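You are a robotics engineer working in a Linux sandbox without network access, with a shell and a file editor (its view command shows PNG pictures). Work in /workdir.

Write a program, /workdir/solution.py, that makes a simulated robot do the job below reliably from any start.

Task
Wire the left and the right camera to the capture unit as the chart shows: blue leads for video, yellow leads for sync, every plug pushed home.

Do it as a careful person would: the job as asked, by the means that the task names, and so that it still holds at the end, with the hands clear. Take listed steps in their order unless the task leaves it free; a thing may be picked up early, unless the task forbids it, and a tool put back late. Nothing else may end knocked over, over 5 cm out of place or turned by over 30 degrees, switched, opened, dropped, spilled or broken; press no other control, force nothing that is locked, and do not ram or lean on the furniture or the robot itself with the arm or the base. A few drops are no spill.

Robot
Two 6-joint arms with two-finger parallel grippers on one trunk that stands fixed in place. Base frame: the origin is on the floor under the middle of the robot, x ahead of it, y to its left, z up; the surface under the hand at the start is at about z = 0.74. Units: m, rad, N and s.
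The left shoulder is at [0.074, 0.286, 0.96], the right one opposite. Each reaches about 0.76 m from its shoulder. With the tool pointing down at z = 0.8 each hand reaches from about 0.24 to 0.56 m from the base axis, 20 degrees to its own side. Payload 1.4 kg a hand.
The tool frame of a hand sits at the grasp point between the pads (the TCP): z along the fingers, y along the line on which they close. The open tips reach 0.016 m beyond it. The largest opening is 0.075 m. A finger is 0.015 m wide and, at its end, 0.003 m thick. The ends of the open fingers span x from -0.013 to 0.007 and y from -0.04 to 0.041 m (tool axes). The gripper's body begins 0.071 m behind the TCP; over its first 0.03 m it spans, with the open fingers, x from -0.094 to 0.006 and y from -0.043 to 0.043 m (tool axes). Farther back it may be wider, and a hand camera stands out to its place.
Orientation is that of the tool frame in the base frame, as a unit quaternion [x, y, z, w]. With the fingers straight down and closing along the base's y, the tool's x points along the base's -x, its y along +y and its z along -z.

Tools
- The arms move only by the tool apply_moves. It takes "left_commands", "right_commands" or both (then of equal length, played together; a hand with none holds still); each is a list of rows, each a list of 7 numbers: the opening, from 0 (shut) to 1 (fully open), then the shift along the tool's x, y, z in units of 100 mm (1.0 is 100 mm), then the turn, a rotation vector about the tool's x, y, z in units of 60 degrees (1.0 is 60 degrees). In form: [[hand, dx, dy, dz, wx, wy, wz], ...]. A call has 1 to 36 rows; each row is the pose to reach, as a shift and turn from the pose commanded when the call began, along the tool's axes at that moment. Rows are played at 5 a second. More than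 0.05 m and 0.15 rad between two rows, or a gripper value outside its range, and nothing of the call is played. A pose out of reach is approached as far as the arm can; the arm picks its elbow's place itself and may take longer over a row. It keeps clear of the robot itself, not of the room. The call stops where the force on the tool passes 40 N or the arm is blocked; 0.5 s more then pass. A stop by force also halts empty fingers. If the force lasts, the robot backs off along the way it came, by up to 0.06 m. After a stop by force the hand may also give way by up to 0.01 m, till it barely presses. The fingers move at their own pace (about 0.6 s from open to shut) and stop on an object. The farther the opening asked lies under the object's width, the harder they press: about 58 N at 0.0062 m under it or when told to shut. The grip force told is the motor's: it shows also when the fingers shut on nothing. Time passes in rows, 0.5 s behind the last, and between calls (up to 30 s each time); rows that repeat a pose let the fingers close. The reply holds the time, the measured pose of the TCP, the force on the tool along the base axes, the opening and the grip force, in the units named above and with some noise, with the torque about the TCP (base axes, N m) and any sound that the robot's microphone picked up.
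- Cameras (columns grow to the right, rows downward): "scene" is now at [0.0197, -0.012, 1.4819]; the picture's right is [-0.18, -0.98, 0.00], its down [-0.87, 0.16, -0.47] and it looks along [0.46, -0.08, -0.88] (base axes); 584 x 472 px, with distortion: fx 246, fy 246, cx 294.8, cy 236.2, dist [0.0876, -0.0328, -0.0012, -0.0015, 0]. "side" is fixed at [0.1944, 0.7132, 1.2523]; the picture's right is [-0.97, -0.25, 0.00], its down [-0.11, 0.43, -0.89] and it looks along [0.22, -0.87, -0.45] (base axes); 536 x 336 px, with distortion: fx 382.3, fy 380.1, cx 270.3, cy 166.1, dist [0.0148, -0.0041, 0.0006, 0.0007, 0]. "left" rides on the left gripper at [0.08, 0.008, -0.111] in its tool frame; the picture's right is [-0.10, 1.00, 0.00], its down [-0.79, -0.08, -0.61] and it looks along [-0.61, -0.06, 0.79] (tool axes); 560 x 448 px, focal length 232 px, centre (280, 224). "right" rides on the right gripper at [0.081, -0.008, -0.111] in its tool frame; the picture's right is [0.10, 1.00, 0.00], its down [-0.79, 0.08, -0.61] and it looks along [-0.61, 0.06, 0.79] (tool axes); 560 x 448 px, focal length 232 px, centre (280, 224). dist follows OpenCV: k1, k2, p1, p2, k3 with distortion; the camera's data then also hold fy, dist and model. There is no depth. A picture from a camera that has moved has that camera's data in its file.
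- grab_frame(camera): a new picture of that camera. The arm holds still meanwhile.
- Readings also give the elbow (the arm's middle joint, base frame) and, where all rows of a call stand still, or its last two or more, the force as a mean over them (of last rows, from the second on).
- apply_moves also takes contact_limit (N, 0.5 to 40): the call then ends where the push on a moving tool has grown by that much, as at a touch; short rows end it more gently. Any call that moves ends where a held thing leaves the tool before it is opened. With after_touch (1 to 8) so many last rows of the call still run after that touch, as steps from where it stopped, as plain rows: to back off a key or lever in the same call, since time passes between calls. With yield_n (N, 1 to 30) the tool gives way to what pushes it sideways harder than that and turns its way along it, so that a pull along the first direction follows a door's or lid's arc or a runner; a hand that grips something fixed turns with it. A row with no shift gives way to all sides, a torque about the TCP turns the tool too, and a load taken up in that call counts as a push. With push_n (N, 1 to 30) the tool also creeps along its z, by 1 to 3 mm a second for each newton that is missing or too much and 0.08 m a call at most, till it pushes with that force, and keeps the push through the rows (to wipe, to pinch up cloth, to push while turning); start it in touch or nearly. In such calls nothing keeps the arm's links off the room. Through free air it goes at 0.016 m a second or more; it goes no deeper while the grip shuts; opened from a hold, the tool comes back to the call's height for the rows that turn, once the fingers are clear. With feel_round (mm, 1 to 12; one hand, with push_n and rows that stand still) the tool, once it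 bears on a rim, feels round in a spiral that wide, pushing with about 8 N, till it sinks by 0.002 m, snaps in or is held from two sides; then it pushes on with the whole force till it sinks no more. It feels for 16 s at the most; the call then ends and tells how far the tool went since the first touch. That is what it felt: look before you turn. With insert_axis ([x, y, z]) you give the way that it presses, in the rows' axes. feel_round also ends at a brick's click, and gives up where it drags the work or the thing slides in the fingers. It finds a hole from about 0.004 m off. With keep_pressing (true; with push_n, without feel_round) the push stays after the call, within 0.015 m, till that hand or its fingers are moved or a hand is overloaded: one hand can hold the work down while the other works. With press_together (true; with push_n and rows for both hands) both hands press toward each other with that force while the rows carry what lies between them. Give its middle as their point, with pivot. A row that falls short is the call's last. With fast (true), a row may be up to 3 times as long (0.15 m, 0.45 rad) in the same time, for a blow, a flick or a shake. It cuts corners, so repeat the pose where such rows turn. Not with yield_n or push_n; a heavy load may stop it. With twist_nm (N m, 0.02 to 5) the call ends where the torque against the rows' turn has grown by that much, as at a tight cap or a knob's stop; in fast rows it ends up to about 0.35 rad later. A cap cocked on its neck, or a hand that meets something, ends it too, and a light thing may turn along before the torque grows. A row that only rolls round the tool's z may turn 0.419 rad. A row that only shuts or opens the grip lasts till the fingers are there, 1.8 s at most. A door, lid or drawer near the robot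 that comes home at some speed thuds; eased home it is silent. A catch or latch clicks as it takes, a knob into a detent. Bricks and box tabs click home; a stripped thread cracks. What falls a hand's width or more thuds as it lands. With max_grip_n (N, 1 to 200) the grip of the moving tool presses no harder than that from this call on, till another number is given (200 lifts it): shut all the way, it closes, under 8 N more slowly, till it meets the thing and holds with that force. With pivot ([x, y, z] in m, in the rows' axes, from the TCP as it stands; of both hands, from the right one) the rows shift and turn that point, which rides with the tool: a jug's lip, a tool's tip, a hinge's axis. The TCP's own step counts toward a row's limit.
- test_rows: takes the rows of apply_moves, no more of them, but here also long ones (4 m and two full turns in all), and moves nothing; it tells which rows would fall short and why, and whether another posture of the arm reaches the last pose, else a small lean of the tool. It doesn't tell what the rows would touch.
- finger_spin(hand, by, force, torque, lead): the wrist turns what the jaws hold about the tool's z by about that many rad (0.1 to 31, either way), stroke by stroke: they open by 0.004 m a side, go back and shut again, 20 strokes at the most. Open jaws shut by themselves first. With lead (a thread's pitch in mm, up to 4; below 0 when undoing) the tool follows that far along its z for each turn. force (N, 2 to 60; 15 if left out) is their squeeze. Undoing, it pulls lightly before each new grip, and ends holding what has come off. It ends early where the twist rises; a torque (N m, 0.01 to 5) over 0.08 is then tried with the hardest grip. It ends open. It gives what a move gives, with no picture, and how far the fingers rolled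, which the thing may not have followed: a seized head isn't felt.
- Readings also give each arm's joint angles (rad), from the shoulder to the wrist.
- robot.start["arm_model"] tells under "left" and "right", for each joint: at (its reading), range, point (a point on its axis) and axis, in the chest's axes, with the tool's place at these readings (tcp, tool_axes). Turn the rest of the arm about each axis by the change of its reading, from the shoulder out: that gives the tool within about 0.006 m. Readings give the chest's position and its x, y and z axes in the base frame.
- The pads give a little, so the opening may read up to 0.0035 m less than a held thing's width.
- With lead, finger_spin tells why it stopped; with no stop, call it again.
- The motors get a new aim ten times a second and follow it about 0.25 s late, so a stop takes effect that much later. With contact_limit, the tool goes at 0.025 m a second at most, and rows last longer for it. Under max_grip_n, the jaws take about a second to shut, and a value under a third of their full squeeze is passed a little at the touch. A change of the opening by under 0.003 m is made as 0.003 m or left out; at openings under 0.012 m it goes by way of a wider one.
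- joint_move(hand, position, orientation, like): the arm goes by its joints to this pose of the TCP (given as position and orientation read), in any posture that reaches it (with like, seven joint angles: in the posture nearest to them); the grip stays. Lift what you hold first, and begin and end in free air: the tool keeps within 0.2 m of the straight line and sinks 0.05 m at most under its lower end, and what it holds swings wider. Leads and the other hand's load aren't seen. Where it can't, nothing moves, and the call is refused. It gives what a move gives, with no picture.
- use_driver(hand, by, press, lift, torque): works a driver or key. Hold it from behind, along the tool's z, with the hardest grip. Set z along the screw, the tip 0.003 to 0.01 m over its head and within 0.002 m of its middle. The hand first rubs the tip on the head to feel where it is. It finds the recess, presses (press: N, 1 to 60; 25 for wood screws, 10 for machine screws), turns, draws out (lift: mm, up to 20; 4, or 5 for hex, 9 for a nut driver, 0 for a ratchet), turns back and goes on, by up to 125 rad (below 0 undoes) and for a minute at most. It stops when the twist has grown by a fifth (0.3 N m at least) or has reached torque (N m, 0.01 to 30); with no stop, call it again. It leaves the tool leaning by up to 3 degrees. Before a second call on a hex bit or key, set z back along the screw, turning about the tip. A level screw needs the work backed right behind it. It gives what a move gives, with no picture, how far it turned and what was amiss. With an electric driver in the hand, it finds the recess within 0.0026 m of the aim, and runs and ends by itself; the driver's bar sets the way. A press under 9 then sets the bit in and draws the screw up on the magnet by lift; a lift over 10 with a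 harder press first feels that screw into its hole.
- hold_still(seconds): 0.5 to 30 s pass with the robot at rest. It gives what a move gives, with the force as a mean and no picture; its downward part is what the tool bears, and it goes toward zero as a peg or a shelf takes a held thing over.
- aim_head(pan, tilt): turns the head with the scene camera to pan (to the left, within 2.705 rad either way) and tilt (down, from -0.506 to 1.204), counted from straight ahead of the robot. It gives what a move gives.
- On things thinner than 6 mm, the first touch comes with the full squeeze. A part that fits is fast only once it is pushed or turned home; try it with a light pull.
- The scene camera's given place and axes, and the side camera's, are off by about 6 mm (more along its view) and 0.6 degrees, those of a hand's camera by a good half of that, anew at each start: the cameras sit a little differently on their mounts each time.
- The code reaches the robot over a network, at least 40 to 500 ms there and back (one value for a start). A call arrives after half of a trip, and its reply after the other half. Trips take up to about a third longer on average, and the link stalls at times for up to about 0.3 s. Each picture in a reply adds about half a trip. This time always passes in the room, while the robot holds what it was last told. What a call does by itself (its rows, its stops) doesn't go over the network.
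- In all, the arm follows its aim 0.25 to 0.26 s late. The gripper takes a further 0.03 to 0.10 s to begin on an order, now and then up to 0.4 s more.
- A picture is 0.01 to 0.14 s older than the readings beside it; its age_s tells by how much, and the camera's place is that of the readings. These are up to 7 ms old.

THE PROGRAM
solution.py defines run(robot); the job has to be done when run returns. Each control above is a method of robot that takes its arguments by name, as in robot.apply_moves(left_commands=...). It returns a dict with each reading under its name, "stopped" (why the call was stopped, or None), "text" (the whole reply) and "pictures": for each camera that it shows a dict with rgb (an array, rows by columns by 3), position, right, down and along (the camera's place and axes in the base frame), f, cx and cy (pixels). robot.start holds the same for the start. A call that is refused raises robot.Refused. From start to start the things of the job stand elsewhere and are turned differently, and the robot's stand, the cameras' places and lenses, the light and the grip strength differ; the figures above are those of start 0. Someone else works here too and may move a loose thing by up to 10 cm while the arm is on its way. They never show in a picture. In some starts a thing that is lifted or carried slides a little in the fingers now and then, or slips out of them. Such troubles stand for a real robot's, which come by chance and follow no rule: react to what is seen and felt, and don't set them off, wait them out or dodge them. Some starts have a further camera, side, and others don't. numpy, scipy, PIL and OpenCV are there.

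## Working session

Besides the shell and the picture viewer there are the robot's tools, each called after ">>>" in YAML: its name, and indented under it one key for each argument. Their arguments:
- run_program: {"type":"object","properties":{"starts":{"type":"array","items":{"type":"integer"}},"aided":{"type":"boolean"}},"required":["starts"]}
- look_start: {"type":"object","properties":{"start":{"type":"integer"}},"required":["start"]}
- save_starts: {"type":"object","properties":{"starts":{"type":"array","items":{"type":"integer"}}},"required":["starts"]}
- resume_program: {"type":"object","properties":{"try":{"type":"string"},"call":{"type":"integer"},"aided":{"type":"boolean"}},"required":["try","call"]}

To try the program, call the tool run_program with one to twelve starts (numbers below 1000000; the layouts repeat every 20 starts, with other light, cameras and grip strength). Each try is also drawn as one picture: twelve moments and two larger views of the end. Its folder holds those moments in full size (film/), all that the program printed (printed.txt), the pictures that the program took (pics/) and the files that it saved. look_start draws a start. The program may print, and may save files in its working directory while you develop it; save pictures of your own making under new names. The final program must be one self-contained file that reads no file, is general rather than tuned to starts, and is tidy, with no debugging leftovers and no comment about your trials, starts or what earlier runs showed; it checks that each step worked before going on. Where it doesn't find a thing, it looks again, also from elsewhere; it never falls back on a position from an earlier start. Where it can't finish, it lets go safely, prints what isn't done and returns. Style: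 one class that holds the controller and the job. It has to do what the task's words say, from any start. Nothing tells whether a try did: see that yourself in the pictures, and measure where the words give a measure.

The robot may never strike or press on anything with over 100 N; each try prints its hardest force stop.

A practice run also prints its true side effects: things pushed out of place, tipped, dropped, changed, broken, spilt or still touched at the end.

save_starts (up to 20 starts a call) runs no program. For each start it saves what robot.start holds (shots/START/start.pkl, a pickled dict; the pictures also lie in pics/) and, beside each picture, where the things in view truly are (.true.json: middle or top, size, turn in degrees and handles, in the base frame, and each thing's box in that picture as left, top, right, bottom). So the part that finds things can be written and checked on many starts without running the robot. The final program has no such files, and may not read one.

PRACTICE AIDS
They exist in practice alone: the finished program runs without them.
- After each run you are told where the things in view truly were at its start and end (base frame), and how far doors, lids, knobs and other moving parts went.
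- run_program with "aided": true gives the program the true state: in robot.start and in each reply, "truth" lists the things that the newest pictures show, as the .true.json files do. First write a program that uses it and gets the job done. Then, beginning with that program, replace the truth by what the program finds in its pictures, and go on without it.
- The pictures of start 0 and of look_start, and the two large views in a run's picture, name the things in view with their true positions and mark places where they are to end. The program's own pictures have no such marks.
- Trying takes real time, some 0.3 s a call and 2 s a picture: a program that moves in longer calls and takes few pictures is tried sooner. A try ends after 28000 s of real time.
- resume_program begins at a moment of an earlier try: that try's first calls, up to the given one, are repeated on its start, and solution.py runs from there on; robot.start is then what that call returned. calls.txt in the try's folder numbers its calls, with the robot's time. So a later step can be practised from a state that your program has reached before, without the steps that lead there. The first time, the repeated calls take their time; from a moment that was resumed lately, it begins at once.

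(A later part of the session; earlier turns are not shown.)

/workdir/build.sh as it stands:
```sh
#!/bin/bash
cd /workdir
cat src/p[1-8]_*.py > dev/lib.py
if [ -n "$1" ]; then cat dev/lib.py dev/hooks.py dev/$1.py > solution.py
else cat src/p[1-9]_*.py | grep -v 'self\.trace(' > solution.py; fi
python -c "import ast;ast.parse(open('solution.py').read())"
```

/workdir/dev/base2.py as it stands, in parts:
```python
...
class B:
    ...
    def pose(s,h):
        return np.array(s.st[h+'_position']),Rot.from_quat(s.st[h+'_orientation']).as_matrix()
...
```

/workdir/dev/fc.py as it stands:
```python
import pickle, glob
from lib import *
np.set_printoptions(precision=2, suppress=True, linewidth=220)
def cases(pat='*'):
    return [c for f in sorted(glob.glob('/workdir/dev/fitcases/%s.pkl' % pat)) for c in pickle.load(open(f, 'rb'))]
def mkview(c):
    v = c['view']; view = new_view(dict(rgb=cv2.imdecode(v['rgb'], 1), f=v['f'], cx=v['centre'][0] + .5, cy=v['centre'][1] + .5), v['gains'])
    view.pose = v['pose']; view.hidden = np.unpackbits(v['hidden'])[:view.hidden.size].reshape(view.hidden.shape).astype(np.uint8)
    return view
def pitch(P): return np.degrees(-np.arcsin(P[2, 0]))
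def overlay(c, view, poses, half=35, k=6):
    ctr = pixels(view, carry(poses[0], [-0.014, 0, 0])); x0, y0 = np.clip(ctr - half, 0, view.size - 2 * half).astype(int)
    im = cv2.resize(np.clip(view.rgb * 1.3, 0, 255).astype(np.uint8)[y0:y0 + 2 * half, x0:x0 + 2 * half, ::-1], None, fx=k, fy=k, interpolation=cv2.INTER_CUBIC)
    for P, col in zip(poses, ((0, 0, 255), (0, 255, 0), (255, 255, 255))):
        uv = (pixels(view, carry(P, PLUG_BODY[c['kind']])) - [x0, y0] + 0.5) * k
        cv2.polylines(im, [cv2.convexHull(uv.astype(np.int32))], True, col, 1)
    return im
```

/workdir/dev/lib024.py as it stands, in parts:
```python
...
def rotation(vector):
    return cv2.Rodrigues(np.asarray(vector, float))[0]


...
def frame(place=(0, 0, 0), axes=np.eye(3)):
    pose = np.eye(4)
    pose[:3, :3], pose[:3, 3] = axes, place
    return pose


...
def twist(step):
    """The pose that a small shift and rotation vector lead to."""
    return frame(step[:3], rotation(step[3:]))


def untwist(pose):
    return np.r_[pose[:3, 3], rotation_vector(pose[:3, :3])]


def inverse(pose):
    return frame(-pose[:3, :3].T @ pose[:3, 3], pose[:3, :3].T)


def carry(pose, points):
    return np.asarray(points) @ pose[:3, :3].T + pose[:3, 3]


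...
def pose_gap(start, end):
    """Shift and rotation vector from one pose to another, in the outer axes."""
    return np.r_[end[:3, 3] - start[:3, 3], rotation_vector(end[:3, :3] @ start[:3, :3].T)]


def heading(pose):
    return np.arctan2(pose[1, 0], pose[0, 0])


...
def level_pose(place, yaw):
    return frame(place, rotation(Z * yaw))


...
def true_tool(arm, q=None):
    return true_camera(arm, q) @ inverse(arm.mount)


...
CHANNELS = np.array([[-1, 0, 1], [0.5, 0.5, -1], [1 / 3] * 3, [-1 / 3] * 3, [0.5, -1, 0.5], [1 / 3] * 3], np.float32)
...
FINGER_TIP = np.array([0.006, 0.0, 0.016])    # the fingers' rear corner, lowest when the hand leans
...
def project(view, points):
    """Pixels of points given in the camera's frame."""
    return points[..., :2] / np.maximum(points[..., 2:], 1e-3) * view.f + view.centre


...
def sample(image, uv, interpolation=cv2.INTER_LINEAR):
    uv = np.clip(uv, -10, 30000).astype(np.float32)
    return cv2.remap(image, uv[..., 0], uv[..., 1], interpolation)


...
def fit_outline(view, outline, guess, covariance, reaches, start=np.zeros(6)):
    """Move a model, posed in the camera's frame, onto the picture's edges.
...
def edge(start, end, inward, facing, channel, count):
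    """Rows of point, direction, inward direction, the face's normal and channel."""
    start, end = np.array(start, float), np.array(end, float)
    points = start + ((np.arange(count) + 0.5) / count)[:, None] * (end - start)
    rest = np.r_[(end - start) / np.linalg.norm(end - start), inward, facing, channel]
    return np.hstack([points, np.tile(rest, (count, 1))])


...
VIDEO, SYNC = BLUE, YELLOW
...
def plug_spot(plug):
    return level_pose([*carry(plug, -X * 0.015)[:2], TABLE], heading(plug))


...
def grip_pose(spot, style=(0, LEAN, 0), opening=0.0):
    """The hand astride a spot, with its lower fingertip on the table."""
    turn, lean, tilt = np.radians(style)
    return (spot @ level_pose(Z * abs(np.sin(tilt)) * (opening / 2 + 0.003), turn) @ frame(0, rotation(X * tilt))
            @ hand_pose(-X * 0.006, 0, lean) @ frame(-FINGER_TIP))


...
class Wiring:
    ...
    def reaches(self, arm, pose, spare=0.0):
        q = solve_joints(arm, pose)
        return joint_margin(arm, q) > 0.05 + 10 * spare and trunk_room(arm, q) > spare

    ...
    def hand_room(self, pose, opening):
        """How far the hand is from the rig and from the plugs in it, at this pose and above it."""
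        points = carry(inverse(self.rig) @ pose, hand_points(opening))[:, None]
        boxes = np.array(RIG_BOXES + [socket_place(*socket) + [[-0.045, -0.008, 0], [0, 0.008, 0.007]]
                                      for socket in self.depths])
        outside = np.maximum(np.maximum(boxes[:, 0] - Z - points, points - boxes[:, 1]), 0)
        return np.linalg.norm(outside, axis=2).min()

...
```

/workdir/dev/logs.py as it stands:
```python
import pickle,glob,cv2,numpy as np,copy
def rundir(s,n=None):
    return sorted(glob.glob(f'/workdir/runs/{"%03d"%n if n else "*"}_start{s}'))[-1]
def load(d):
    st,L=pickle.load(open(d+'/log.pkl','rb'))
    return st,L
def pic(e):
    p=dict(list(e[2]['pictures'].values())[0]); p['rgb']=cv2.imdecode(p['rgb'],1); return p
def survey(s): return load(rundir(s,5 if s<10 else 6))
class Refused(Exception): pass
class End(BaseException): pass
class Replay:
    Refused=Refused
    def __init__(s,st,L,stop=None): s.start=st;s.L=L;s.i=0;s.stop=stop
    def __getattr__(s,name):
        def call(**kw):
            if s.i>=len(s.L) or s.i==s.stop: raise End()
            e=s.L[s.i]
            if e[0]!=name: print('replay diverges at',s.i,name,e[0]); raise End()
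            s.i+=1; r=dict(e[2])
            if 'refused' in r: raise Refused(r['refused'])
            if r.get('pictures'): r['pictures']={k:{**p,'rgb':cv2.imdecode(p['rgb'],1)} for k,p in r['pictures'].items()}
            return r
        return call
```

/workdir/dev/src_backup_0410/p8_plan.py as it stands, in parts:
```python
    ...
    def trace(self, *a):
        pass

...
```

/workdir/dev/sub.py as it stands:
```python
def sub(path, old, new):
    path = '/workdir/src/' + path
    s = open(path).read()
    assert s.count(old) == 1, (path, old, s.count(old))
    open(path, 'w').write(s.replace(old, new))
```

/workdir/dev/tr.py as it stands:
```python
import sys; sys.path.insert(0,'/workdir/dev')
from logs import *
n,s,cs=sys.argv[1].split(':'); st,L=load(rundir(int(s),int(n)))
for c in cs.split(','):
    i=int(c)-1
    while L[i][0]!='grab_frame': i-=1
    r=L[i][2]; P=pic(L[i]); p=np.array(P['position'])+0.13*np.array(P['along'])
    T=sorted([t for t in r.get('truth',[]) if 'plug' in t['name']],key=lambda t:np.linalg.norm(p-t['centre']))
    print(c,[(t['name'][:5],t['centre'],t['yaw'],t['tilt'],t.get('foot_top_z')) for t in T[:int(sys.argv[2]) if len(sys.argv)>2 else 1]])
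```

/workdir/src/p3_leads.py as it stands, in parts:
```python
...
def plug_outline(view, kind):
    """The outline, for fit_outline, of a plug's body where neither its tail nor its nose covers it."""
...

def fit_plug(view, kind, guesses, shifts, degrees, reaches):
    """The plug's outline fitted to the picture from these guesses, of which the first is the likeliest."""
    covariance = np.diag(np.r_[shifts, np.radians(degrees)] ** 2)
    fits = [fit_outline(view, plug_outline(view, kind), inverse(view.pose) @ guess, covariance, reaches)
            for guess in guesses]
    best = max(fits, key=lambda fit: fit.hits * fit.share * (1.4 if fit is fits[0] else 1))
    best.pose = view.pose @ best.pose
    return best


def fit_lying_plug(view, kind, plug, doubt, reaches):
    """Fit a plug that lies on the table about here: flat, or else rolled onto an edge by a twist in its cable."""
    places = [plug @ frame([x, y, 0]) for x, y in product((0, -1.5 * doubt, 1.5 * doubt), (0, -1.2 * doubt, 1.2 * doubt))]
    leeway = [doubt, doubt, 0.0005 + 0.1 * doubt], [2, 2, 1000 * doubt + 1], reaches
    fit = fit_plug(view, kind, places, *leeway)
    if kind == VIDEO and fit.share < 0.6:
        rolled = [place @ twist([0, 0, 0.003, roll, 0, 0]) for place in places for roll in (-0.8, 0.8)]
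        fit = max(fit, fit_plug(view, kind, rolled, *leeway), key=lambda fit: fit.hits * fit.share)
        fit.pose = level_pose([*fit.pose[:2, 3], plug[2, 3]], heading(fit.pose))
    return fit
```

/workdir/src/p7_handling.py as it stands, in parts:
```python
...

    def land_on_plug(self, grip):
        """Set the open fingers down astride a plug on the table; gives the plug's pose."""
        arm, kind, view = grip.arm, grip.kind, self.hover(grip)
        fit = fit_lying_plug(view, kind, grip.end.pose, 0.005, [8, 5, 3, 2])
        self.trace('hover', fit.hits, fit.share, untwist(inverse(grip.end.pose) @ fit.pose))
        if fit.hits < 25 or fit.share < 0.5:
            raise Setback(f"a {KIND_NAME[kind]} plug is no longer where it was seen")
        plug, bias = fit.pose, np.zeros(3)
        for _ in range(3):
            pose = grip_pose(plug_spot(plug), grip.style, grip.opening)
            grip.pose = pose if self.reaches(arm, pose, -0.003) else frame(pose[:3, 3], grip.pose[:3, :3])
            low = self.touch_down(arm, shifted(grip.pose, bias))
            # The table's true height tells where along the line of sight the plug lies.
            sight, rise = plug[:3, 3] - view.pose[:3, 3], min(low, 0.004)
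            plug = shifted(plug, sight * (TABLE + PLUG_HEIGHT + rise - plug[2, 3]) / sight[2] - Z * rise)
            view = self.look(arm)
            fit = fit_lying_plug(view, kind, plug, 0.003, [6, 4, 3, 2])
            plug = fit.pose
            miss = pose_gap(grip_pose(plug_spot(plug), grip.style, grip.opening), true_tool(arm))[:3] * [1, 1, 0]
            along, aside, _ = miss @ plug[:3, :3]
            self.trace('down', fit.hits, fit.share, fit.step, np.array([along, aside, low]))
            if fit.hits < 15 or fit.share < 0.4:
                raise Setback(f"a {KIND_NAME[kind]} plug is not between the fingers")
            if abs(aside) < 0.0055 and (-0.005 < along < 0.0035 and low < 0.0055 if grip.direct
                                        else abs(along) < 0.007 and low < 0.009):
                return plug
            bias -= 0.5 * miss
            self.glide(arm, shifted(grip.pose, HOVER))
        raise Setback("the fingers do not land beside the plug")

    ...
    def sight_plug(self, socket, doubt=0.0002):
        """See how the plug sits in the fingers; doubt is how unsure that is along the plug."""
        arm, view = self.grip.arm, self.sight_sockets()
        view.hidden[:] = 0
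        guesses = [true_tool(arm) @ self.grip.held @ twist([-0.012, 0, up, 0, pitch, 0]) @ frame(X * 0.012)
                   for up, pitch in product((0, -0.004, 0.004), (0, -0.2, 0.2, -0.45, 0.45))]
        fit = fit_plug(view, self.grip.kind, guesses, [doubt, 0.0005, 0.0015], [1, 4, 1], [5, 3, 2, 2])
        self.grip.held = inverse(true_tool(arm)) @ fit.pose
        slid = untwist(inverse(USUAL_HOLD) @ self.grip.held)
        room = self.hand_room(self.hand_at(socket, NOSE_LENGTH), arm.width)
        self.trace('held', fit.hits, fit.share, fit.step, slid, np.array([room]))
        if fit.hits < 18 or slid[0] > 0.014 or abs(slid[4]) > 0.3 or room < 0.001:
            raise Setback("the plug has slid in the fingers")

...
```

```bash
cd /workdir/dev; python - <<'EOF'
from sub import sub
s = open('/workdir/src/p3_leads.py').read()
a = s.index("def fit_plug(")
s = s[:a] + '''def fit_plug(view, kind, guesses, shifts, degrees, reaches):
    """The plug's outline fitted to the picture from these guesses, of which the first is the likeliest."""
    covariance = np.diag(np.r_[shifts, np.radians(degrees)] ** 2)
    outline, tint = plug_outline(view, kind), view.rgb @ CHANNELS[kind]
    fits = [fit_outline(view, outline, inverse(view.pose) @ guess, covariance, reaches) for guess in guesses]
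    for fit in fits:
        fit.score = 0.0
        if fit.hits > 8:
            points, normals, _ = outline(fit.pose)
            uv = project(view, carry(fit.pose, points))[None]
            contrast = sample(tint, uv + 1.5 * normals) - sample(tint, uv - 1.5 * normals)
            fit.score = fit.share * np.clip(contrast / 5, 0, 1).mean() ** 3
        fit.pose = view.pose @ fit.pose
    return max(fits, key=lambda fit: fit.score * (1.4 if fit is fits[0] else 1))


def fit_lying_plug(view, kind, plug, doubt, reaches):
    """Fit a plug that lies about here, within doubt. Its cable may lift its rear, or twist it onto an edge."""
    steps = [frame(doubt * np.array([x, y, 0])) for x, y in product((0, -1.5, 1.5), (0, -1.2, 1.2))]
    leeway = [doubt, doubt, 0.0005 + 0.1 * doubt], [2, 2, 1000 * doubt + 1], reaches
    fit = fit_plug(view, kind, [plug @ step for step in steps], *leeway)
    if fit.share > 0.85:
        return fit
    attitudes = [frame(0, rotation(Y * dip)) for dip in (0, 0.25)]
    attitudes += [frame(Z * 0.003, rotation(X * roll)) for roll in (-0.8, 0.8) if kind == VIDEO]
    flat = level_pose(plug[:3, 3], heading(plug))
    other = fit_plug(view, kind, [flat @ step @ attitude for step, attitude in product(steps, attitudes)], *leeway)
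    return other if other.share > 0.8 and other.score > 1.25 * fit.score else fit
'''
open('/workdir/src/p3_leads.py', 'w').write(s)
EOF
cd ..; ./build.sh x_job; cd dev; cat > t34.py <<'EOF'
from fc import *
import time
t0 = time.time(); prev = None; n = 0
for c in cases():
    if c['what'] == 'held' or c['truth'] is None: continue
    t = 90 - c['truth']['tilt']; n += 1
    view = mkview(c); f = fit_lying_plug(view, c['kind'], c['plug'], *c['args'])
    d = (inverse(c['fit']) @ f.pose); roll = np.degrees(np.arcsin(f.pose[2, 1]))
    if abs(pitch(f.pose) - t) > 4.5 or (np.linalg.norm(carry(d, -X * .014) + X * .014) > 0.002 and abs(t) < 5) or abs(roll) > 15 or f.share < 0.6 or f.hits < 25:
        print(c['s'], c['c'], c['what'], c['kind'], c['style'], 'true', t, 'old %d %.2f p%.0f' % (c['hits'], c['share'], pitch(c['fit'])), 'new %d %.2f s%.2f p%.0f r%.0f' % (f.hits, f.share, f.score, pitch(f.pose), roll), (carry(d, -X * .014) + X * .014) * 1000, c['truth']['foot_top_z'])
print(n, time.time() - t0)
EOF
python t34.py
```

```text
4 174 down 1 (0, 10, 0) true 0 old 45 1.00 p5 new 45 1.00 s1.00 p5 r0 [ 0. -0. -0.] [0.739, 0.755]
4 341 down 1 (0, 35, 0) true 13 old 31 0.65 p2 new 19 0.86 s0.86 p15 r-0 [6.72 0.21 2.04] [0.734, 0.765]
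4 344 down 1 (0, 35, 0) true 13 old 25 0.53 p1 new 22 0.88 s0.88 p15 r-0 [5.59 0.12 1.86] [0.734, 0.765]
4 465 down 1 (0, 35, 0) true 13 old 29 0.59 p0 new 21 0.88 s0.88 p15 r-0 [8.38 0.25 1.16] [0.734, 0.765]
6 330 hover 1 (180, 35, 0) true 17 old 24 0.92 p4 new 24 0.92 s0.92 p4 r0 [ 0. -0.  0.] [0.735, 0.766]
6 395 hover 1 (180, 10, 0) true 17 old 41 1.00 p2 new 41 1.00 s1.00 p2 r0 [ 0. -0.  0.] [0.735, 0.766]
6 398 down 1 (180, 10, 0) true 17 old 45 0.96 p4 new 45 0.96 s0.96 p4 r-1 [-0. -0.  0.] [0.735, 0.766]
6 490 down 1 (0, 35, 0) true 20 old 32 0.62 p-2 new 24 0.86 s0.86 p15 r1 [ 7.05 -0.28  1.73] [0.734, 0.768]
6 518 down 1 (10, 35, 0) true 19 old 27 0.49 p-1 new 24 0.96 s0.96 p15 r3 [ 6.91 -0.44  1.94] [0.734, 0.767]
6 572 hover 1 (180, 35, 0) true 18 old 21 0.75 p4 new 21 0.75 s0.75 p4 r-0 [-0. -0.  0.] [0.733, 0.767]
7 167 down 0 (0, 35, 0) true 0 old 39 0.66 p5 new 39 0.66 s0.66 p5 r0 [ 0. -0. -0.] [0.74, 0.754]
7 253 down 0 (0, 35, 0) true 0 old 49 0.80 p-5 new 49 0.80 s0.80 p-5 r2 [ 0.  0. -0.] [0.74, 0.754]
9 92 down 1 (0, 35, 0) true 0 old 23 0.47 p0 new 23 0.47 s0.09 p0 r0 [ 0.  0. -0.] [0.74, 0.754]
9 95 down 1 (0, 35, 0) true 0 old 22 0.51 p2 new 22 0.51 s0.42 p2 r0 [ 0.  0. -0.] [0.74, 0.754]
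9 185 down 1 (0, 35, 0) true 0 old 24 0.96 p3 new 24 0.96 s0.96 p3 r-0 [ 0. -0.  0.] [0.738, 0.756]
11 251 hover 1 (0, 35, 0) true 8 old 32 0.67 p1 new 35 0.97 s0.97 p14 r0 [ 1.11 -0.86  2.46] [0.736, 0.762]
11 253 down 1 (0, 35, 0) true 4 old 25 0.81 p4 new 23 1.00 s1.00 p12 r1 [ 1.89 -0.97  1.32] [0.737, 0.759]
12 403 down 0 (180, 35, 10) true 0 old 20 0.71 p-1 new 20 0.71 s0.58 p-1 r-1 [ 0.  0. -0.] [0.74, 0.754]
16 200 down 1 (180, 35, 0) true 0 old 11 0.85 p1 new 11 0.85 s0.75 p1 r-0 [ 0. -0.  0.] [0.739, 0.755]
295 22.471401691436768
```

```bash
cd /workdir/dev; python - <<'EOF'
from sub import sub
sub('p7_handling.py', '''    def land_on_plug(self, grip):
''', '''    def landing(self, grip, plug):
        """The hand's pose on a plug as it is now seen. To plug it in, the hand dips as the plug's nose does."""
        spot, dip = plug_spot(plug) @ frame(X * 0.013 * plug[2, 0]), np.degrees(np.arcsin(-plug[2, 0]))
        for less in (dip, dip / 2, 0) if grip.direct and dip > 7 else (0,):
            pose = grip_pose(spot, np.subtract(grip.style, (0, less, 0)), grip.opening)
            if self.reaches(grip.arm, pose, -0.003) and (not less or self.hand_room(pose, grip.opening) > 0.004):
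                return pose
        return frame(pose[:3, 3], grip.pose[:3, :3])

    def land_on_plug(self, grip):
''')
sub('p7_handling.py', '''            pose = grip_pose(plug_spot(plug), grip.style, grip.opening)
            grip.pose = pose if self.reaches(arm, pose, -0.003) else frame(pose[:3, 3], grip.pose[:3, :3])
''', '''            grip.pose = self.landing(grip, plug)
''')
sub('p7_handling.py', '''            miss = pose_gap(grip_pose(plug_spot(plug), grip.style, grip.opening), true_tool(arm))[:3] * [1, 1, 0]
            along, aside, _ = miss @ plug[:3, :3]
''', '''            miss = (carry(true_tool(arm), FINGER_TIP) - carry(self.landing(grip, plug), FINGER_TIP)) * [1, 1, 0]
            along, aside, _ = miss @ plug_spot(plug)[:3, :3]
''')
sub('p7_handling.py', "if fit.hits < 25 or fit.share < 0.5:", "if fit.hits < 18 or fit.share < 0.5:")
sub('p7_handling.py', "if fit.hits < 15 or fit.share < 0.4:", "if fit.hits < 10 or fit.share < 0.4:")
sub('p7_handling.py', "if fit.hits < 18 or slid[0]", "if fit.score < 0.08 or slid[0]")
sub('p7_handling.py', "self.trace('hover', fit.hits, fit.share, untwist(inverse(grip.end.pose) @ fit.pose))", "self.trace('hover', fit.hits, fit.share, untwist(inverse(grip.end.pose) @ fit.pose))")
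EOF
cd ..; ./build.sh x_job; cd dev; cat > t35.py <<'EOF'
from fc import *
S = []
for c in cases():
    if c['what'] != 'held' or c['truth'] is None: continue
    t = 90 - c['truth']['tilt']; view = mkview(c)
    G = [c['plug'] @ twist([-0.012, 0, up, 0, p, 0]) @ frame(X * 0.012) for up, p in product((0, -0.004, 0.004), (0, -0.2, 0.2, -0.45, 0.45))]
    f = fit_plug(view, c['kind'], G, *c['args']); S.append(f.score)
    tip = lambda P: carry(P, X * 0.013)
    d = (tip(f.pose) - tip(c['fit'])) * 1000
    if abs(pitch(f.pose) - t) > 5 or f.score < 0.25 or np.abs(d).max() > 1.5 and abs(t - pitch(c['plug'])) < 6:
        print(c['s'], c['c'], c['kind'], 'true', t, 'old %d %.2f p%.0f' % (c['hits'], c['share'], pitch(c['fit'])), 'new %d %.2f s%.2f p%.0f' % (f.hits, f.share, f.score, pitch(f.pose)), d, 'from guess', (tip(f.pose) - tip(c['plug'])) * 1000)
print(np.percentile(S, [0, 1, 5, 25, 50]))
EOF
python t35.py
```

```text
4 124 1 true -1 old 22 0.51 p38 new 22 0.51 s0.27 p38 [0. 0. 0.] from guess [ -4.82   0.57 -18.76]
4 370 1 true 1 old 24 0.51 p-9 new 24 0.51 s0.39 p-9 [0. 0. 0.] from guess [-0.12  0.27  2.32]
4 375 1 true 10 old 27 0.53 p-3 new 27 0.53 s0.38 p-3 [0. 0. 0.] from guess [-0.03  0.34  0.74]
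4 496 1 true 6 old 28 0.60 p-2 new 28 0.60 s0.47 p-2 [0. 0. 0.] from guess [-0.06  0.11  0.19]
4 507 1 true 3 old 23 0.77 p12 new 20 0.59 s0.34 p1 [ 0.12 -0.34  6.99] from guess [-0.   -0.16 -0.05]
6 430 1 true 24 old 25 0.41 p-0 new 25 0.41 s0.25 p-0 [0. 0. 0.] from guess [ 0.02 -0.12  0.63]
6 493 1 true 23 old 33 0.53 p-13 new 33 0.53 s0.37 p-13 [0. 0. 0.] from guess [-0.37  0.35  0.86]
6 521 1 true 20 old 16 0.35 p6 new 16 0.35 s0.20 p6 [0. 0. 0.] from guess [-0.16  0.06 -3.4 ]
12 89 0 true 0 old 41 0.65 p-7 new 32 0.57 s0.57 p3 [ 0.79  0.66 -6.54] from guess [ 2.01  0.17 -0.57]
12 258 1 true -1 old 28 0.55 p-20 new 21 0.57 s0.53 p-3 [  1.85   0.16 -17.77] from guess [-0.12  0.59 -3.83]
12 272 1 true 0 old 29 0.52 p-25 new 16 0.57 s0.34 p2 [  2.26  -0.3  -16.94] from guess [-0.06 -0.17 -0.65]
12 298 1 true 0 old 31 0.53 p-28 new 20 0.53 s0.29 p-6 [ 2.23 -0.2  -5.49] from guess [-0.16 -0.3   1.95]
14 272 0 true 0 old 44 0.67 p-8 new 34 0.56 s0.56 p0 [-0.2  -0.54 -5.16] from guess [ 0.1   0.03 -0.24]
15 206 0 true -1 old 48 0.71 p-11 new 36 0.62 s0.62 p-0 [ 0.99 -0.33 -3.11] from guess [0.07 0.25 0.29]
16 41 1 true -1 old 32 0.67 p-0 new 18 0.86 s0.86 p22 [ -2.85  -0.24 -15.01] from guess [ -2.63   0.12 -15.11]
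16 281 0 true -2 old 52 0.74 p-12 new 37 0.62 s0.62 p-1 [ 1.08 -0.58 -3.31] from guess [ 0.08 -0.    0.63]
[0.2  0.28 0.41 0.66 0.74]
```

```bash
cd /workdir/dev; python - <<'EOF'
from sub import sub
sub('p3_leads.py', '''def fit_plug(view, kind, guesses, shifts, degrees, reaches):
    """The plug's outline fitted to the picture from these guesses, of which the first is the likeliest."""''',
'''def fit_plug(view, kind, guesses, shifts, degrees, reaches, trust=1.1):
    """The plug's outline fitted to the picture from these guesses; the first counts for more, by a factor."""''')
sub('p3_leads.py', "(1.4 if fit is fits[0] else 1)", "(trust if fit is fits[0] else 1)")
sub('p7_handling.py', "[1, 4, 1], [5, 3, 2, 2])", "[1, 4, 1], [5, 3, 2, 2], trust=1.6)")
EOF
cd ..; ./build.sh x_job; cd dev; sed -i "s/\*c\['args'\]); S.append/*c['args'], trust=1.6); S.append/" t35.py; python t35.py | cut -c1-90; python t34.py | cut -c1-120; cd ..; sed -n '/^6[0-9] hover/,/SETBACK/p' runs/024_start11/trace.txt | head -12;  grep -E "SURVEY|PLUG IN|SHIFT|SETBACK|UNPLUG" runs/024_start11/trace.txt | cut -c1-150 | head -14
```

```text
4 124 1 true -1 old 22 0.51 p38 new 22 0.51 s0.27 p38 [0. 0. 0.] from guess [ -4.82   0.57
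4 347 1 true 12 old 17 0.35 p0 new 17 0.35 s0.19 p0 [0. 0. 0.] from guess [0.23 0.42 0.02]
4 370 1 true 1 old 24 0.51 p-9 new 24 0.51 s0.39 p-9 [0. 0. 0.] from guess [-0.12  0.27  2
4 375 1 true 10 old 27 0.53 p-3 new 27 0.53 s0.38 p-3 [0. 0. 0.] from guess [-0.03  0.34  
4 403 1 true 13 old 30 0.58 p-1 new 30 0.58 s0.40 p-1 [0. 0. 0.] from guess [-0.01 -0.1   
4 413 1 true 15 old 30 0.58 p-1 new 30 0.58 s0.38 p-1 [0. 0. 0.] from guess [-0.01 -0.21  
4 496 1 true 6 old 28 0.60 p-2 new 28 0.60 s0.47 p-2 [0. 0. 0.] from guess [-0.06  0.11  0
4 507 1 true 3 old 23 0.77 p12 new 20 0.59 s0.34 p1 [ 0.12 -0.34  6.99] from guess [-0.   
6 425 1 true 13 old 32 0.55 p-11 new 18 0.37 s0.33 p-2 [ 0.52 -0.47  1.4 ] from guess [ 0.
6 430 1 true 24 old 25 0.41 p-0 new 25 0.41 s0.25 p-0 [0. 0. 0.] from guess [ 0.02 -0.12  
6 493 1 true 23 old 33 0.53 p-13 new 33 0.53 s0.37 p-13 [0. 0. 0.] from guess [-0.37  0.35
6 521 1 true 20 old 16 0.35 p6 new 16 0.35 s0.20 p6 [0. 0. 0.] from guess [-0.16  0.06 -3.
12 89 0 true 0 old 41 0.65 p-7 new 32 0.57 s0.57 p3 [ 0.79  0.66 -6.54] from guess [ 2.01 
12 258 1 true -1 old 28 0.55 p-20 new 21 0.57 s0.53 p-3 [  1.85   0.16 -17.77] from guess 
12 272 1 true 0 old 29 0.52 p-25 new 16 0.57 s0.34 p2 [  2.26  -0.3  -16.94] from guess [-
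12 298 1 true 0 old 31 0.53 p-28 new 20 0.53 s0.29 p-6 [ 2.23 -0.2  -5.49] from guess [-0.
14 184 0 true -25 old 60 0.86 p-25 new 41 0.62 s0.61 p-12 [ 1.09 -0.04 -3.77] from guess [
14 272 0 true 0 old 44 0.67 p-8 new 34 0.56 s0.56 p0 [-0.2  -0.54 -5.16] from guess [ 0.1 
15 206 0 true -1 old 48 0.71 p-11 new 36 0.62 s0.62 p-0 [ 0.99 -0.33 -3.11] from guess [0.
15 215 0 true 13 old 45 0.66 p-1 new 45 0.66 s0.49 p-1 [0. 0. 0.] from guess [ 1.49 -0.03 
16 281 0 true -2 old 52 0.74 p-12 new 37 0.62 s0.62 p-1 [ 1.08 -0.58 -3.31] from guess [ 0
[0.19 0.26 0.38 0.66 0.74]
4 174 down 1 (0, 10, 0) true 0 old 45 1.00 p5 new 45 1.00 s1.00 p5 r0 [ 0. -0. -0.] [0.739, 0.755]
4 341 down 1 (0, 35, 0) true 13 old 31 0.65 p2 new 19 0.86 s0.86 p15 r-0 [6.72 0.21 2.04] [0.734, 0.765]
4 344 down 1 (0, 35, 0) true 13 old 25 0.53 p1 new 22 0.88 s0.88 p15 r-0 [5.59 0.12 1.86] [0.734, 0.765]
4 465 down 1 (0, 35, 0) true 13 old 29 0.59 p0 new 21 0.88 s0.88 p15 r-0 [8.38 0.25 1.16] [0.734, 0.765]
6 330 hover 1 (180, 35, 0) true 17 old 24 0.92 p4 new 24 0.92 s0.92 p4 r0 [ 0. -0.  0.] [0.735, 0.766]
6 395 hover 1 (180, 10, 0) true 17 old 41 1.00 p2 new 41 1.00 s1.00 p2 r0 [ 0. -0.  0.] [0.735, 0.766]
6 398 down 1 (180, 10, 0) true 17 old 45 0.96 p4 new 45 0.96 s0.96 p4 r-1 [-0. -0.  0.] [0.735, 0.766]
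6 490 down 1 (0, 35, 0) true 20 old 32 0.62 p-2 new 24 0.86 s0.86 p15 r1 [ 7.05 -0.28  1.73] [0.734, 0.768]
6 518 down 1 (10, 35, 0) true 19 old 27 0.49 p-1 new 24 0.96 s0.96 p15 r3 [ 6.91 -0.44  1.94] [0.734, 0.767]
6 572 hover 1 (180, 35, 0) true 18 old 21 0.75 p4 new 21 0.75 s0.75 p4 r-0 [-0. -0.  0.] [0.733, 0.767]
7 167 down 0 (0, 35, 0) true 0 old 39 0.66 p5 new 39 0.66 s0.66 p5 r0 [ 0. -0. -0.] [0.74, 0.754]
7 253 down 0 (0, 35, 0) true 0 old 49 0.80 p-5 new 49 0.80 s0.80 p-5 r2 [ 0.  0. -0.] [0.74, 0.754]
9 92 down 1 (0, 35, 0) true 0 old 23 0.47 p0 new 23 0.47 s0.10 p1 r0 [-0.94 -0.12  0.36] [0.74, 0.754]
9 95 down 1 (0, 35, 0) true 0 old 22 0.51 p2 new 23 0.55 s0.49 p2 r0 [ 1.51  0.04 -0.66] [0.74, 0.754]
9 185 down 1 (0, 35, 0) true 0 old 24 0.96 p3 new 24 0.96 s0.96 p3 r-0 [ 0. -0.  0.] [0.738, 0.756]
11 251 hover 1 (0, 35, 0) true 8 old 32 0.67 p1 new 35 0.97 s0.97 p14 r0 [ 1.11 -0.86  2.46] [0.736, 0.762]
11 253 down 1 (0, 35, 0) true 4 old 25 0.81 p4 new 23 1.00 s1.00 p12 r1 [ 1.89 -0.97  1.32] [0.737, 0.759]
12 370 down 0 (0, 35, 0) true 0 old 39 0.64 p-3 new 39 0.64 s0.52 p-2 r-1 [ 3.22 -0.09 -1.07] [0.74, 0.754]
12 403 down 0 (180, 35, 10) true 0 old 20 0.71 p-1 new 22 0.79 s0.68 p-1 r0 [-2.66 -0.07 -0.66] [0.74, 0.754]
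14 180 down 0 (0, 35, 0) true 0 old 31 0.82 p0 new 32 0.86 s0.79 p-0 r1 [ 2.17 -0.17 -0.73] [0.74, 0.754]
15 136 hover 1 (0, 10, 0) true 0 old 37 0.82 p0 new 35 0.90 s0.88 p13 r0 [ 1.83 -0.09  0.44] [0.74, 0.754]
16 200 down 1 (180, 35, 0) true 0 old 11 0.85 p1 new 11 1.00 s0.87 p1 r0 [-2.88 -0.16 -0.23] [0.739, 0.755]
18 91 down 1 (0, 35, 0) true 0 old 32 0.63 p1 new 26 0.54 s0.33 p2 r0 [-7.7  -0.07 -0.16] [0.74, 0.754]
295 29.941762685775757
65 hover 61 0.9683 [-1.4  5.7 -1.7 -9.4 26.3 58.8]
66 touch 0.003 [  5.5  -0.6   7.6   0.6 -23.1  -3.5] [-1.1  1.   6. ]
67 down 44 0.7719 [  0.7  -3.   -2.8 -32.9  29.9 -58. ] [ 5.3 -4.4  7.7]
68 shut 0.0
73 shut 0.0
75 shut 0.0
76 SETBACK the fingers did not close on the plug as they should
26 SURVEY 0 0 c15 byinf pp | 0 c7 byinf pp | 1 c11 by1 pp | 1 c13 by1 pp []
26 PLUG IN 0.32 ('camera', 'right', 0) right (0, 35, 0) 0.0312 [ 370.5 -439.9  747. ] -96.0
61 SURVEY 1 0 c19 byinf pS | 0 c7 byinf pp | 1 c16 by2 pp | 1 c10 by2 pp [-0.4]
61 SHIFT 0.17 ('unit', 'right', 0) left 0 (0, 10, -10) 0.0252 [494.3  45.3 747. ] 72.0 [-57.1  18.5   0.    0.   -0.   -0. ]
76 SETBACK the fingers did not close on the plug as they should
87 SURVEY 2 0 c21 byinf pS | 0 c7 byinf pp | 1 c18 by2 pp | 1 c9 by2 pp [-0.3]
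87 PLUG IN 0.66 ('camera', 'left', 1) left (-10, 35, 0) 0.0308 [430. 238. 747.] 90.0
115 SURVEY 3 0 c22 byinf pS | 0 c7 byinf pp | 1 c23 by9 pS | 1 c11 by9 pp [-0.3 -0.5]
115 SHIFT 0.4 ('unit', 'right', 0) left 0 (15, 10, -18) 0.0288 [514.2  41.3 747. ] 54.0 [-76.5  30.8   0.   -0.   -0.    0. ]
127 SETBACK the fingers did not close on the plug as they should
138 SURVEY 4 0 c24 byinf pS | 0 c7 byinf pp | 1 c10 by1 pp | 1 c32 by1 SH [-0.2 -0.5]
138 SHIFT 0.49 ('unit', 'right', 0) right 7 (0, 35, 0) 0.022 [520.4  39.4 747. ] 42.0 [-48.6  11.    0.    0.    0.  523.6]
158 SURVEY 5 0 c7 byinf pp | 0 c22 byinf pS | 1 c18 by7 pS | 1 c9 by7 pp [-0.3 -0.6]
158 PLUG IN -0.67 ('unit', 'right', 0) right (0, 35, 0) 0.0312 [424.9  71.7 747. ] 78.0
```

```bash
cd /workdir; sed -i 's/trust=1.1):/trust=1.25):/' src/p3_leads.py; sed -i 's/trust=1.6)/trust=1.5)/' src/p7_handling.py; ./build.sh x_resume; cd dev; python t34.py | cut -c1-120 | tail -9; cd ..; echo "RESUME = ('024_start6', 8, 4)" >> solution.py; grep -n "SURVEY" runs/024_start4/trace.txt | cut -c1-100 | sed -n '9,13p'; grep "SURVEY" runs/024_start12/trace.txt | cut -c1-100 | sed -n '7,10p'
```

```text
9 95 down 1 (0, 35, 0) true 0 old 22 0.51 p2 new 22 0.51 s0.42 p2 r0 [ 0.  0. -0.] [0.74, 0.754]
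9 185 down 1 (0, 35, 0) true 0 old 24 0.96 p3 new 24 0.96 s0.96 p3 r-0 [ 0. -0.  0.] [0.738, 0.756]
11 251 hover 1 (0, 35, 0) true 8 old 32 0.67 p1 new 35 0.97 s0.97 p14 r0 [ 1.11 -0.86  2.46] [0.736, 0.762]
11 253 down 1 (0, 35, 0) true 4 old 25 0.81 p4 new 23 1.00 s1.00 p12 r1 [ 1.89 -0.97  1.32] [0.737, 0.759]
12 403 down 0 (180, 35, 10) true 0 old 20 0.71 p-1 new 20 0.71 s0.58 p-1 r-1 [ 0.  0. -0.] [0.74, 0.754]
15 136 hover 1 (0, 10, 0) true 0 old 37 0.82 p0 new 35 0.90 s0.88 p13 r0 [ 1.83 -0.09  0.44] [0.74, 0.754]
16 200 down 1 (180, 35, 0) true 0 old 11 0.85 p1 new 11 0.85 s0.75 p1 r-0 [ 0. -0.  0.] [0.739, 0.755]
18 91 down 1 (0, 35, 0) true 0 old 32 0.63 p1 new 26 0.54 s0.33 p2 r0 [-7.7  -0.07 -0.16] [0.74, 0.754]
295 30.156378746032715
95:256 SURVEY 8 0 c16 byinf pS | 0 c13 byinf SS | 1 c27 by37 pH | 1 c13 by37 SS [-0.3 -0.3 -0.5 -0.5
108:284 SURVEY 9 0 c11 by114 SS | 0 c13 by114 SS | 1 c13 by68 pp | 1 c15 by68 SS [-0.4 -0.4 -0.4 -0.
121:315 SURVEY 10 0 c10 by109 SS | 0 c15 by109 SS | 1 c16 by56 pS | 1 c17 by56 SS [-0.4 -0.3 -0.4 -0
126:335 SURVEY 11 0 c14 by118 SS | 0 c14 by118 SS | 1 c21 by43 pS | 1 c16 by43 SS [-0.3 -0.4 -0.4 -0
136:361 SURVEY 12 0 c19 by106 SS | 0 c14 by106 SS | 1 c23 by42 pS | 1 c16 by42 SS [-0.1 -0.3 -0.4 -0
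192 SURVEY 6 0 c8 by54 pp | 0 c14 by54 SS | 1 c19 by55 pp | 1 c16 by55 SS [-0.4 -0.1 -0.5 -0.4]
221 SURVEY 7 0 c8 by55 pp | 0 c14 by55 SS | 1 c22 by99 pS | 1 c16 by99 SS [-0.3  0.  -0.5 -0.5 -0.3]
243 SURVEY 8 0 c8 by56 pp | 0 c16 by56 SS | 1 c26 by27 pS | 1 c13 by27 SS [-0.4 -0.  -0.4 -0.6 -0.3]
286 SURVEY 9 0 c8 by57 pp | 0 c16 by57 SS | 1 c26 by36 pS | 1 c14 by36 SS [-0.3 -0.1 -0.3 -0.6 -0.3]
```

>>> resume_program:
  try: "024_start6"
  call: 284
  aided: true

```text
start 6: the program ran to its end; ended at 755 s after 40 calls; force stops 0; side effects: none; picture: runs/025_start6/film.png
truly, at the start (base frame, m): video lead middle [0.395, 0.055, 0.743]; video plug middle [0.343, 0.296, 0.747], turned 8.0 degrees; video plug middle [0.426, -0.187, 0.749], turned 178.0 degrees; sync lead middle [0.288, -0.043, 0.743]; sync plug middle [0.311, 0.217, 0.747], turned -5.0 degrees; sync plug middle [0.265, -0.303, 0.747], turned 175.0 degrees; video lead middle [0.404, -0.102, 0.744]; video plug middle [0.456, 0.141, 0.747], turned -12.0 degrees; video plug middle [0.354, -0.345, 0.747], turned 169.0 degrees; sync lead middle [0.436, -0.04, 0.745]; sync plug middle [0.408, 0.217, 0.747], turned 5.0 degrees; sync plug middle [0.429, -0.298, 0.747], turned 173.0 degrees
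truly, at the end (base frame, m): video lead middle [0.362, 0.076, 0.768]; video plug middle [0.472, 0.198, 0.8], turned -90.0 degrees; video plug middle [0.472, 0.018, 0.795], turned -90.0 degrees; sync lead middle [0.344, -0.22, 0.768]; sync plug middle [0.473, -0.138, 0.795], turned -89.0 degrees; sync plug middle [0.473, -0.318, 0.8], turned -90.0 degrees; video lead middle [0.365, -0.136, 0.771]; video plug middle [0.472, -0.034, 0.795], turned -90.0 degrees; video plug middle [0.472, -0.282, 0.8], turned -90.0 degrees; sync lead middle [0.357, 0.067, 0.77]; sync plug middle [0.473, 0.162, 0.8], turned -90.0 degrees; sync plug middle [0.473, -0.086, 0.795], turned -90.0 degrees
```

```bash
cd /workdir; cut -c1-170 runs/025_start6/trace.txt
```

```text
8 SURVEY 0 0 c17 by25 SS | 0 c25 by25 SS | 1 c32 by46 pS | 1 c23 by46 SS [ 0.1  0.2 -0.6  0.4 -0.2 -0.1 -0.4]
8 PLUG IN -0.65 ('unit', 'right', 1) right (0, 35, 0) 0.0284 [368. 102. 747.] 90.0
13 hover 36 0.973 [  3.    3.    1.2  -0.1 316.1   1.8]
14 touch 0.003 [  4.3   5.3   2.5  28.1 -14.4  -4.8] [-4.1 -4.7  1.2]
15 down 38 0.8837 [  3.6  -0.9   0.8   2.4 -38.1 -25.8] [ 4.5 -4.   2.5]
17 touch 0.003 [-0.4 -0.3 -0.4 -0.1  1.9 -1. ] [0.2 0.3 5.5]
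18 down 46 0.9583 [-0.8  0.1  0.   0.1  1.   2. ] [-1.9  2.3 -0.4]
19 shut 0.0129
21 held 34 0.6538 [  0.2   0.1  -0.1  -0.9 -72.8 -11.7] [  2.1   0.1   7.   -0.9 -71.9 -11.7] [5.4]
22 feel 0.008 [-0.6] [-5.9 -1.4  0.9]
23 face [-2.6]
26 held 36 0.7059 [ 0.  -0.   0.2  0.1 18.3  8.9] [  4.9   0.2   6.4  -1.  -53.6  -2.8] [8.9]
27 stroke [0.  0.5] [ 0.4 -1.9 -0.8 -7.9 14.8  2.7]
28 push 8 [ 7.8 -0.   0.6  4.1  5.   4.2] False
29 push 20 [13.6  0.2  0.4  4.  -4.2  6.5] True
40 SURVEY 1 0 c17 by25 SS | 0 c23 by25 SS | 1 c14 by129 SS | 1 c23 by129 SS [-0.   0.2 -0.5  0.3 -0.2  0.2 -0.6 -0.1]
```

```bash
cd /workdir; cat dev/stops.py | head -20; python dev/stops.py 24 2>&1 | cut -c1-330 | head -30
```

```text
import sys,glob; sys.path.insert(0,'/workdir/dev')
from logs import *
for n in sys.argv[1:]:
  for d in sorted(glob.glob(f'/workdir/runs/{int(n):03d}_*')):
    st,L=load(d)
    for i,(name,kw,r) in enumerate(L):
        t=r.get('text','')
        if r.get('stopped') or 'refused' in r or 'out of reach' in t:
            h='left' if 'left_commands' in kw or kw.get('hand')=='left' else 'right'
            print(d.split('/')[-1],i,name,h,r.get('stopped'),r.get('refused'),r.get(h+'_position'),r.get(h+'_contact_force'),[l[:150] for l in t.split('\n') if 'reach' in l or 'body' in l][:2])
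        if r.get('heard') and any(w in str(r['heard']) for w in ('thud','crack','knock')): print(d.split('/')[-1],i,'HEARD',r['heard'])
024_start11 68 apply_moves left None None [0.4829, 0.0212, 0.7775] [0.3, 0.0, 0.2] ["left hand out of reach, approached as far as the arm can: row 1 (row 1: the arm can't take that pose from this posture; short by 0.0 m and 0.052 rad)"]
024_start14 276 apply_moves right stopped in row 9 (right hand): the arm was blocked; the commanded pose is now the measured one None [0.5085, 0.0136, 0.8126] [-1.6, -0.5, 0.2] []
024_start14 279 apply_moves right stopped in row 9 (right hand): the arm was blocked; the commanded pose is now the measured one None [0.5078, 0.0137, 0.8123] [-2.9, -1.3, -2.2] []
024_start14 282 apply_moves right stopped in row 9 (right hand): the arm was blocked; the commanded pose is now the measured one None [0.5089, 0.0132, 0.8122] [-5.3, -1.7, -3.2] []
024_start14 285 apply_moves right stopped in row 9 (right hand): the force on the tool passed its limit at 40 N (the readings are from after the stop); the commanded pose is now the measured one None [0.5091, 0.0129, 0.8122] [-2.7, -0.8, -1.6] []
024_start16 284 apply_moves right stopped in row 8 (right hand): the arm was blocked; the commanded pose is now the measured one None [0.502, -0.283, 0.8174] [-0.9, 0.9, 3.3] []
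024_start16 287 apply_moves right stopped in row 9 (right hand): the arm was blocked; the commanded pose is now the measured one None [0.5016, -0.2826, 0.8172] [-0.7, 0.6, 1.4] []
024_start16 290 apply_moves right stopped in row 9 (right hand): the arm was blocked; the commanded pose is now the measured one None [0.503, -0.283, 0.818] [2.4, 0.5, -0.1] []
024_start16 293 apply_moves right stopped in row 9 (right hand): the arm was blocked; the commanded pose is now the measured one None [0.5029, -0.2823, 0.8175] [2.1, 0.2, -2.3] []
024_start16 296 apply_moves right stopped in row 9 (right hand): the arm was blocked; the commanded pose is now the measured one None [0.5033, -0.283, 0.8178] [2.2, 1.3, -2.0] []
024_start4 236 apply_moves right stopped in row 9 (right hand): the arm was blocked; the commanded pose is now the measured one None [0.4618, -0.2357, 0.807] [0.1, 1.9, 0.9] []
024_start4 239 apply_moves right stopped in row 9 (right hand): the arm was blocked; the commanded pose is now the measured one None [0.4639, -0.236, 0.8074] [0.1, 2.5, 0.4] []
024_start4 242 apply_moves right stopped in row 9 (right hand): the arm was blocked; the commanded pose is now the measured one None [0.4659, -0.2362, 0.8065] [0.8, 1.4, -1.0] []
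024_start6 244 apply_moves right stopped in row 9 (right hand): the arm was blocked; the commanded pose is now the measured one None [0.4543, -0.3172, 0.8085] [-1.1, 0.0, 0.7] []
024_start6 247 apply_moves right stopped in row 9 (right hand): the arm was blocked; the commanded pose is now the measured one None [0.4584, -0.3171, 0.8083] [3.3, 0.7, -3.5] []
024_start7 212 apply_moves right stopped in row 9 (right hand): the arm was blocked; the commanded pose is now the measured one None [0.5096, -0.1786, 0.8199] [1.3, 0.1, 1.3] []
024_start7 215 apply_moves right stopped in row 9 (right hand): the arm was blocked; the commanded pose is now the measured one None [0.5099, -0.1788, 0.82] [-0.1, 1.3, -1.5] []
024_start7 218 apply_moves right stopped in row 9 (right hand): the arm was blocked; the commanded pose is now the measured one None [0.5114, -0.179, 0.8209] [0.9, 2.6, -0.4] []
024_start7 221 apply_moves right stopped in row 9 (right hand): the arm was blocked; the commanded pose is now the measured one None [0.5112, -0.1795, 0.8211] [1.3, 3.7, -2.3] []
024_start7 224 apply_moves right stopped in row 9 (right hand): the arm was blocked; the commanded pose is now the measured one None [0.5129, -0.1795, 0.8218] [0.1, 3.0, 0.2] []
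```

```bash
cd /workdir; p() { awk -v a=$2 -v b=$3 '$1>=a && $1<=b' runs/024_start$1/trace.txt | cut -c1-150; echo; }; p 14 262 300; p 7 203 232; p 4 226 250; p 6 231 252; python dev/tr.py 24:7:204,209,236 1;  grep -h "^[0-9]* push" runs/024_start*/trace.txt | awk '{k=$3" "$NF; n[k]++} END{for(k in n) print k, n[k]}' | sort -n
```

```text
262 touch 0.003 [  2.   -0.8   2.3   2.6  -3.9 -11.6] [-3.  -8.1  5.7]
263 down 61 1.0 [ 3.2  0.  -0.7  3.6 -5.6  4.3] [-0.4 -1.6  2.4]
264 shut 0.015
267 held 49 0.8167 [  1.3   0.2  -0.9 -11.6   8.6  -2.1] [  1.6   0.2  -1.6 -11.6  -4.9  -2.2] [8.6]
268 feel 0.008 [3.5] [-6.1 -3.6  0.4]
269 face [2.]
272 held 44 0.6667 [  0.    0.4  -3.4 -15.7  59.3  14.3] [   0.1    0.6    2.2  -28.8 -145.6   11.2] [2.1]
273 stroke [0.  0.5] [ 2.8  1.2  3.5  2.6 -6.   2.7]
274 push 8 [ 4.   1.   5.  -6.2  6.7 11.9] False
275 push 20 [  6.3   1.    4.9 -12.5  14.3  19.9] False
276 push 24 [  7.1   1.1   4.8 -15.3  13.9  26.3] False
279 push 29 [  7.2   0.    4.4 -13.6  11.5  25. ] False
282 push 29 [  7.7  -0.4   4.2 -13.1   5.4  23.9] False
285 push 35 [ 8.5 -0.8  5.7 -9.1 -7.1 22.8] False
288 push 35 [  8.3  -0.8   5.   -7.  -12.6  22.9] False
289 push -8 [  6.4   1.3   4.4  -8.1 -20.7  12.1] False
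290 push -14 [  6.4   1.2   4.5  -7.4 -24.3   6.1] False
291 push -20 [  6.2   1.    4.3  -7.  -23.7   4.4] False
292 push -26 [ -6.8  -1.3  -6.6 -19.8  18.6   5.8] False
295 held 48 0.7869 [  0.1  -0.1  -3.1  -6.  107.7  -2.3] [  0.6   0.4  -0.9 -35.2 -37.9   6.9] [6.4]
296 stroke [0.  0.5] [  0.2  -3.6 -12.1 -15.4  23.2  -1.8]
297 push 8 [  1.2  -3.4  -9.2 -18.1  30.2   4.4] False
299 held 49 0.7903 [ 1.1  0.5 -0.3 29.9  3.5 17.7] [  1.7   0.9  -1.2  -5.6 -34.   25.1] [7.4]
300 feel 0.008 [2.2] [-7.  -4.7  0. ]

204 held 36 0.5902 [  0.9   0.4   1.1  10.5 -34.5  12.9] [ -1.4   0.4   0.5  10.6 -27.4  12.9] [4.7]
205 feel 0.008 [1.3] [-6.2 -1.3  0.7]
206 face [0.8]
209 held 43 0.6615 [  0.    0.    0.2  -6.8 -66.    2. ] [ -2.3   0.4   1.    4.2 -93.5  14.5] [1.8]
210 stroke [0.  0.5] [ 2.2  0.9  1.9  1.7 -0.6  3.9]
211 push 8 [6.4 0.5 2.1 0.6 2.6 4. ] False
212 push 20 [ 7.9  0.5  1.7 -5.  15.7 11.9] False
215 push 24 [ 7.9  0.3  2.1 -5.5 17.1 11.7] False
218 push 29 [ 7.8  0.   1.9 -4.8 14.8 11.3] False
221 push 29 [ 8.1 -0.1  2.  -4.6 12.8 11.6] False
224 push 35 [ 8.7 -0.8  2.9  1.  -6.2 10.1] False
227 push 35 [  9.5  -0.9   2.9   3.2 -15.9  11.4] False
228 push -8 [  8.2   1.3   2.2   1.3 -20.6   3. ] False
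229 push -14 [-10.5   0.9  -6.   -9.4  25.1   6.9] False
232 held 39 0.629 [ 0.   0.  -0.3 -3.6 69.3  1.5] [ -2.2   0.4   0.7  -0.  -24.2  15.9] [4.]

226 shut 0.0152
228 held 57 0.8769 [  0.6  -0.   -0.1  -4.8 -24.1 -13.4] [ -0.5  -0.   -1.4  -4.8 -23.8 -13.4] [6.2]
229 feel 0.008 [2.4] [-5.7 -0.7  0.5]
230 face [1.7]
233 held 50 0.7692 [ 0.1  0.   0.  -8.6  3.4  1.7] [ -2.1  -0.1  -0.8 -13.4 -20.3 -11.7] [4.6]
234 stroke [0.  0.5] [ 1.7  0.7  0.5 -1.2  3.4  2.7]
235 push 8 [6.5 0.5 0.6 1.  4.8 0.9] False
236 push 20 [ 9.2  0.1  0.5  1.4 10.4  2.3] False
239 push 24 [ 9.1  0.1  0.6  0.6 13.   2.7] False
242 push 29 [10.3 -0.3  0.6 -0.1  7.3  4.3] False
245 push 29 [12.9 -0.6  0.5  4.2 -4.   3.5] True

231 held 31 0.62 [  0.6   0.3   0.2   1.5 -17.4  -7. ] [ 2.4  0.3 -0.3  1.4 11.9 -7.1] [10.]
232 feel 0.008 [-1.7] [-6.5 -1.2  1.3]
233 face [-2.6]
236 held 30 0.6 [  0.    0.    0.1  -0.9 -33.6   1.7] [  5.1   0.4  -1.1   0.4 -21.7  -5.3] [11.7]
237 stroke [0.  0.5] [-0.1 -1.  -2.6  1.  12.8 -3.4]
238 push 8 [ 0.4 -0.8 -4.4  2.9 27.  -6.8] False
241 held 30 0.5882 [  0.   -0.1   0.2  -0.5 -10.1  -2.9] [  5.1   0.4  -0.9  -0.1 -31.8  -8.2] [11.3]
242 stroke [0.  0.5] [ 0.9 -0.2  0.2  1.3  5.8 -0.7]
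243 push 8 [ 7.5  0.1  1.   1.3 -0.1  0.2] False
244 push 20 [ 9.7  0.3  0.7  4.   6.  -4. ] False
247 push 24 [ 9.6  0.4  0.7  3.6  6.9 -3.9] False
250 push 29 [13.2  0.3  1.1  1.4 -8.4 -3.7] True

204 [('video', [0.467, -0.185, 0.81], -91.0, 91, [0.803, 0.817])]
209 [('video', [0.496, -0.182, 0.8], -90.0, 89, [0.792, 0.807])]
236 [('video', [0.497, -0.181, 0.8], -91.0, 86, [0.791, 0.809])]
-26 False 1
-20 False 2
-14 False 3
-8 False 3
8 False 126
20 False 10
20 True 81
24 False 5
24 True 5
29 False 7
29 True 2
35 False 6
```

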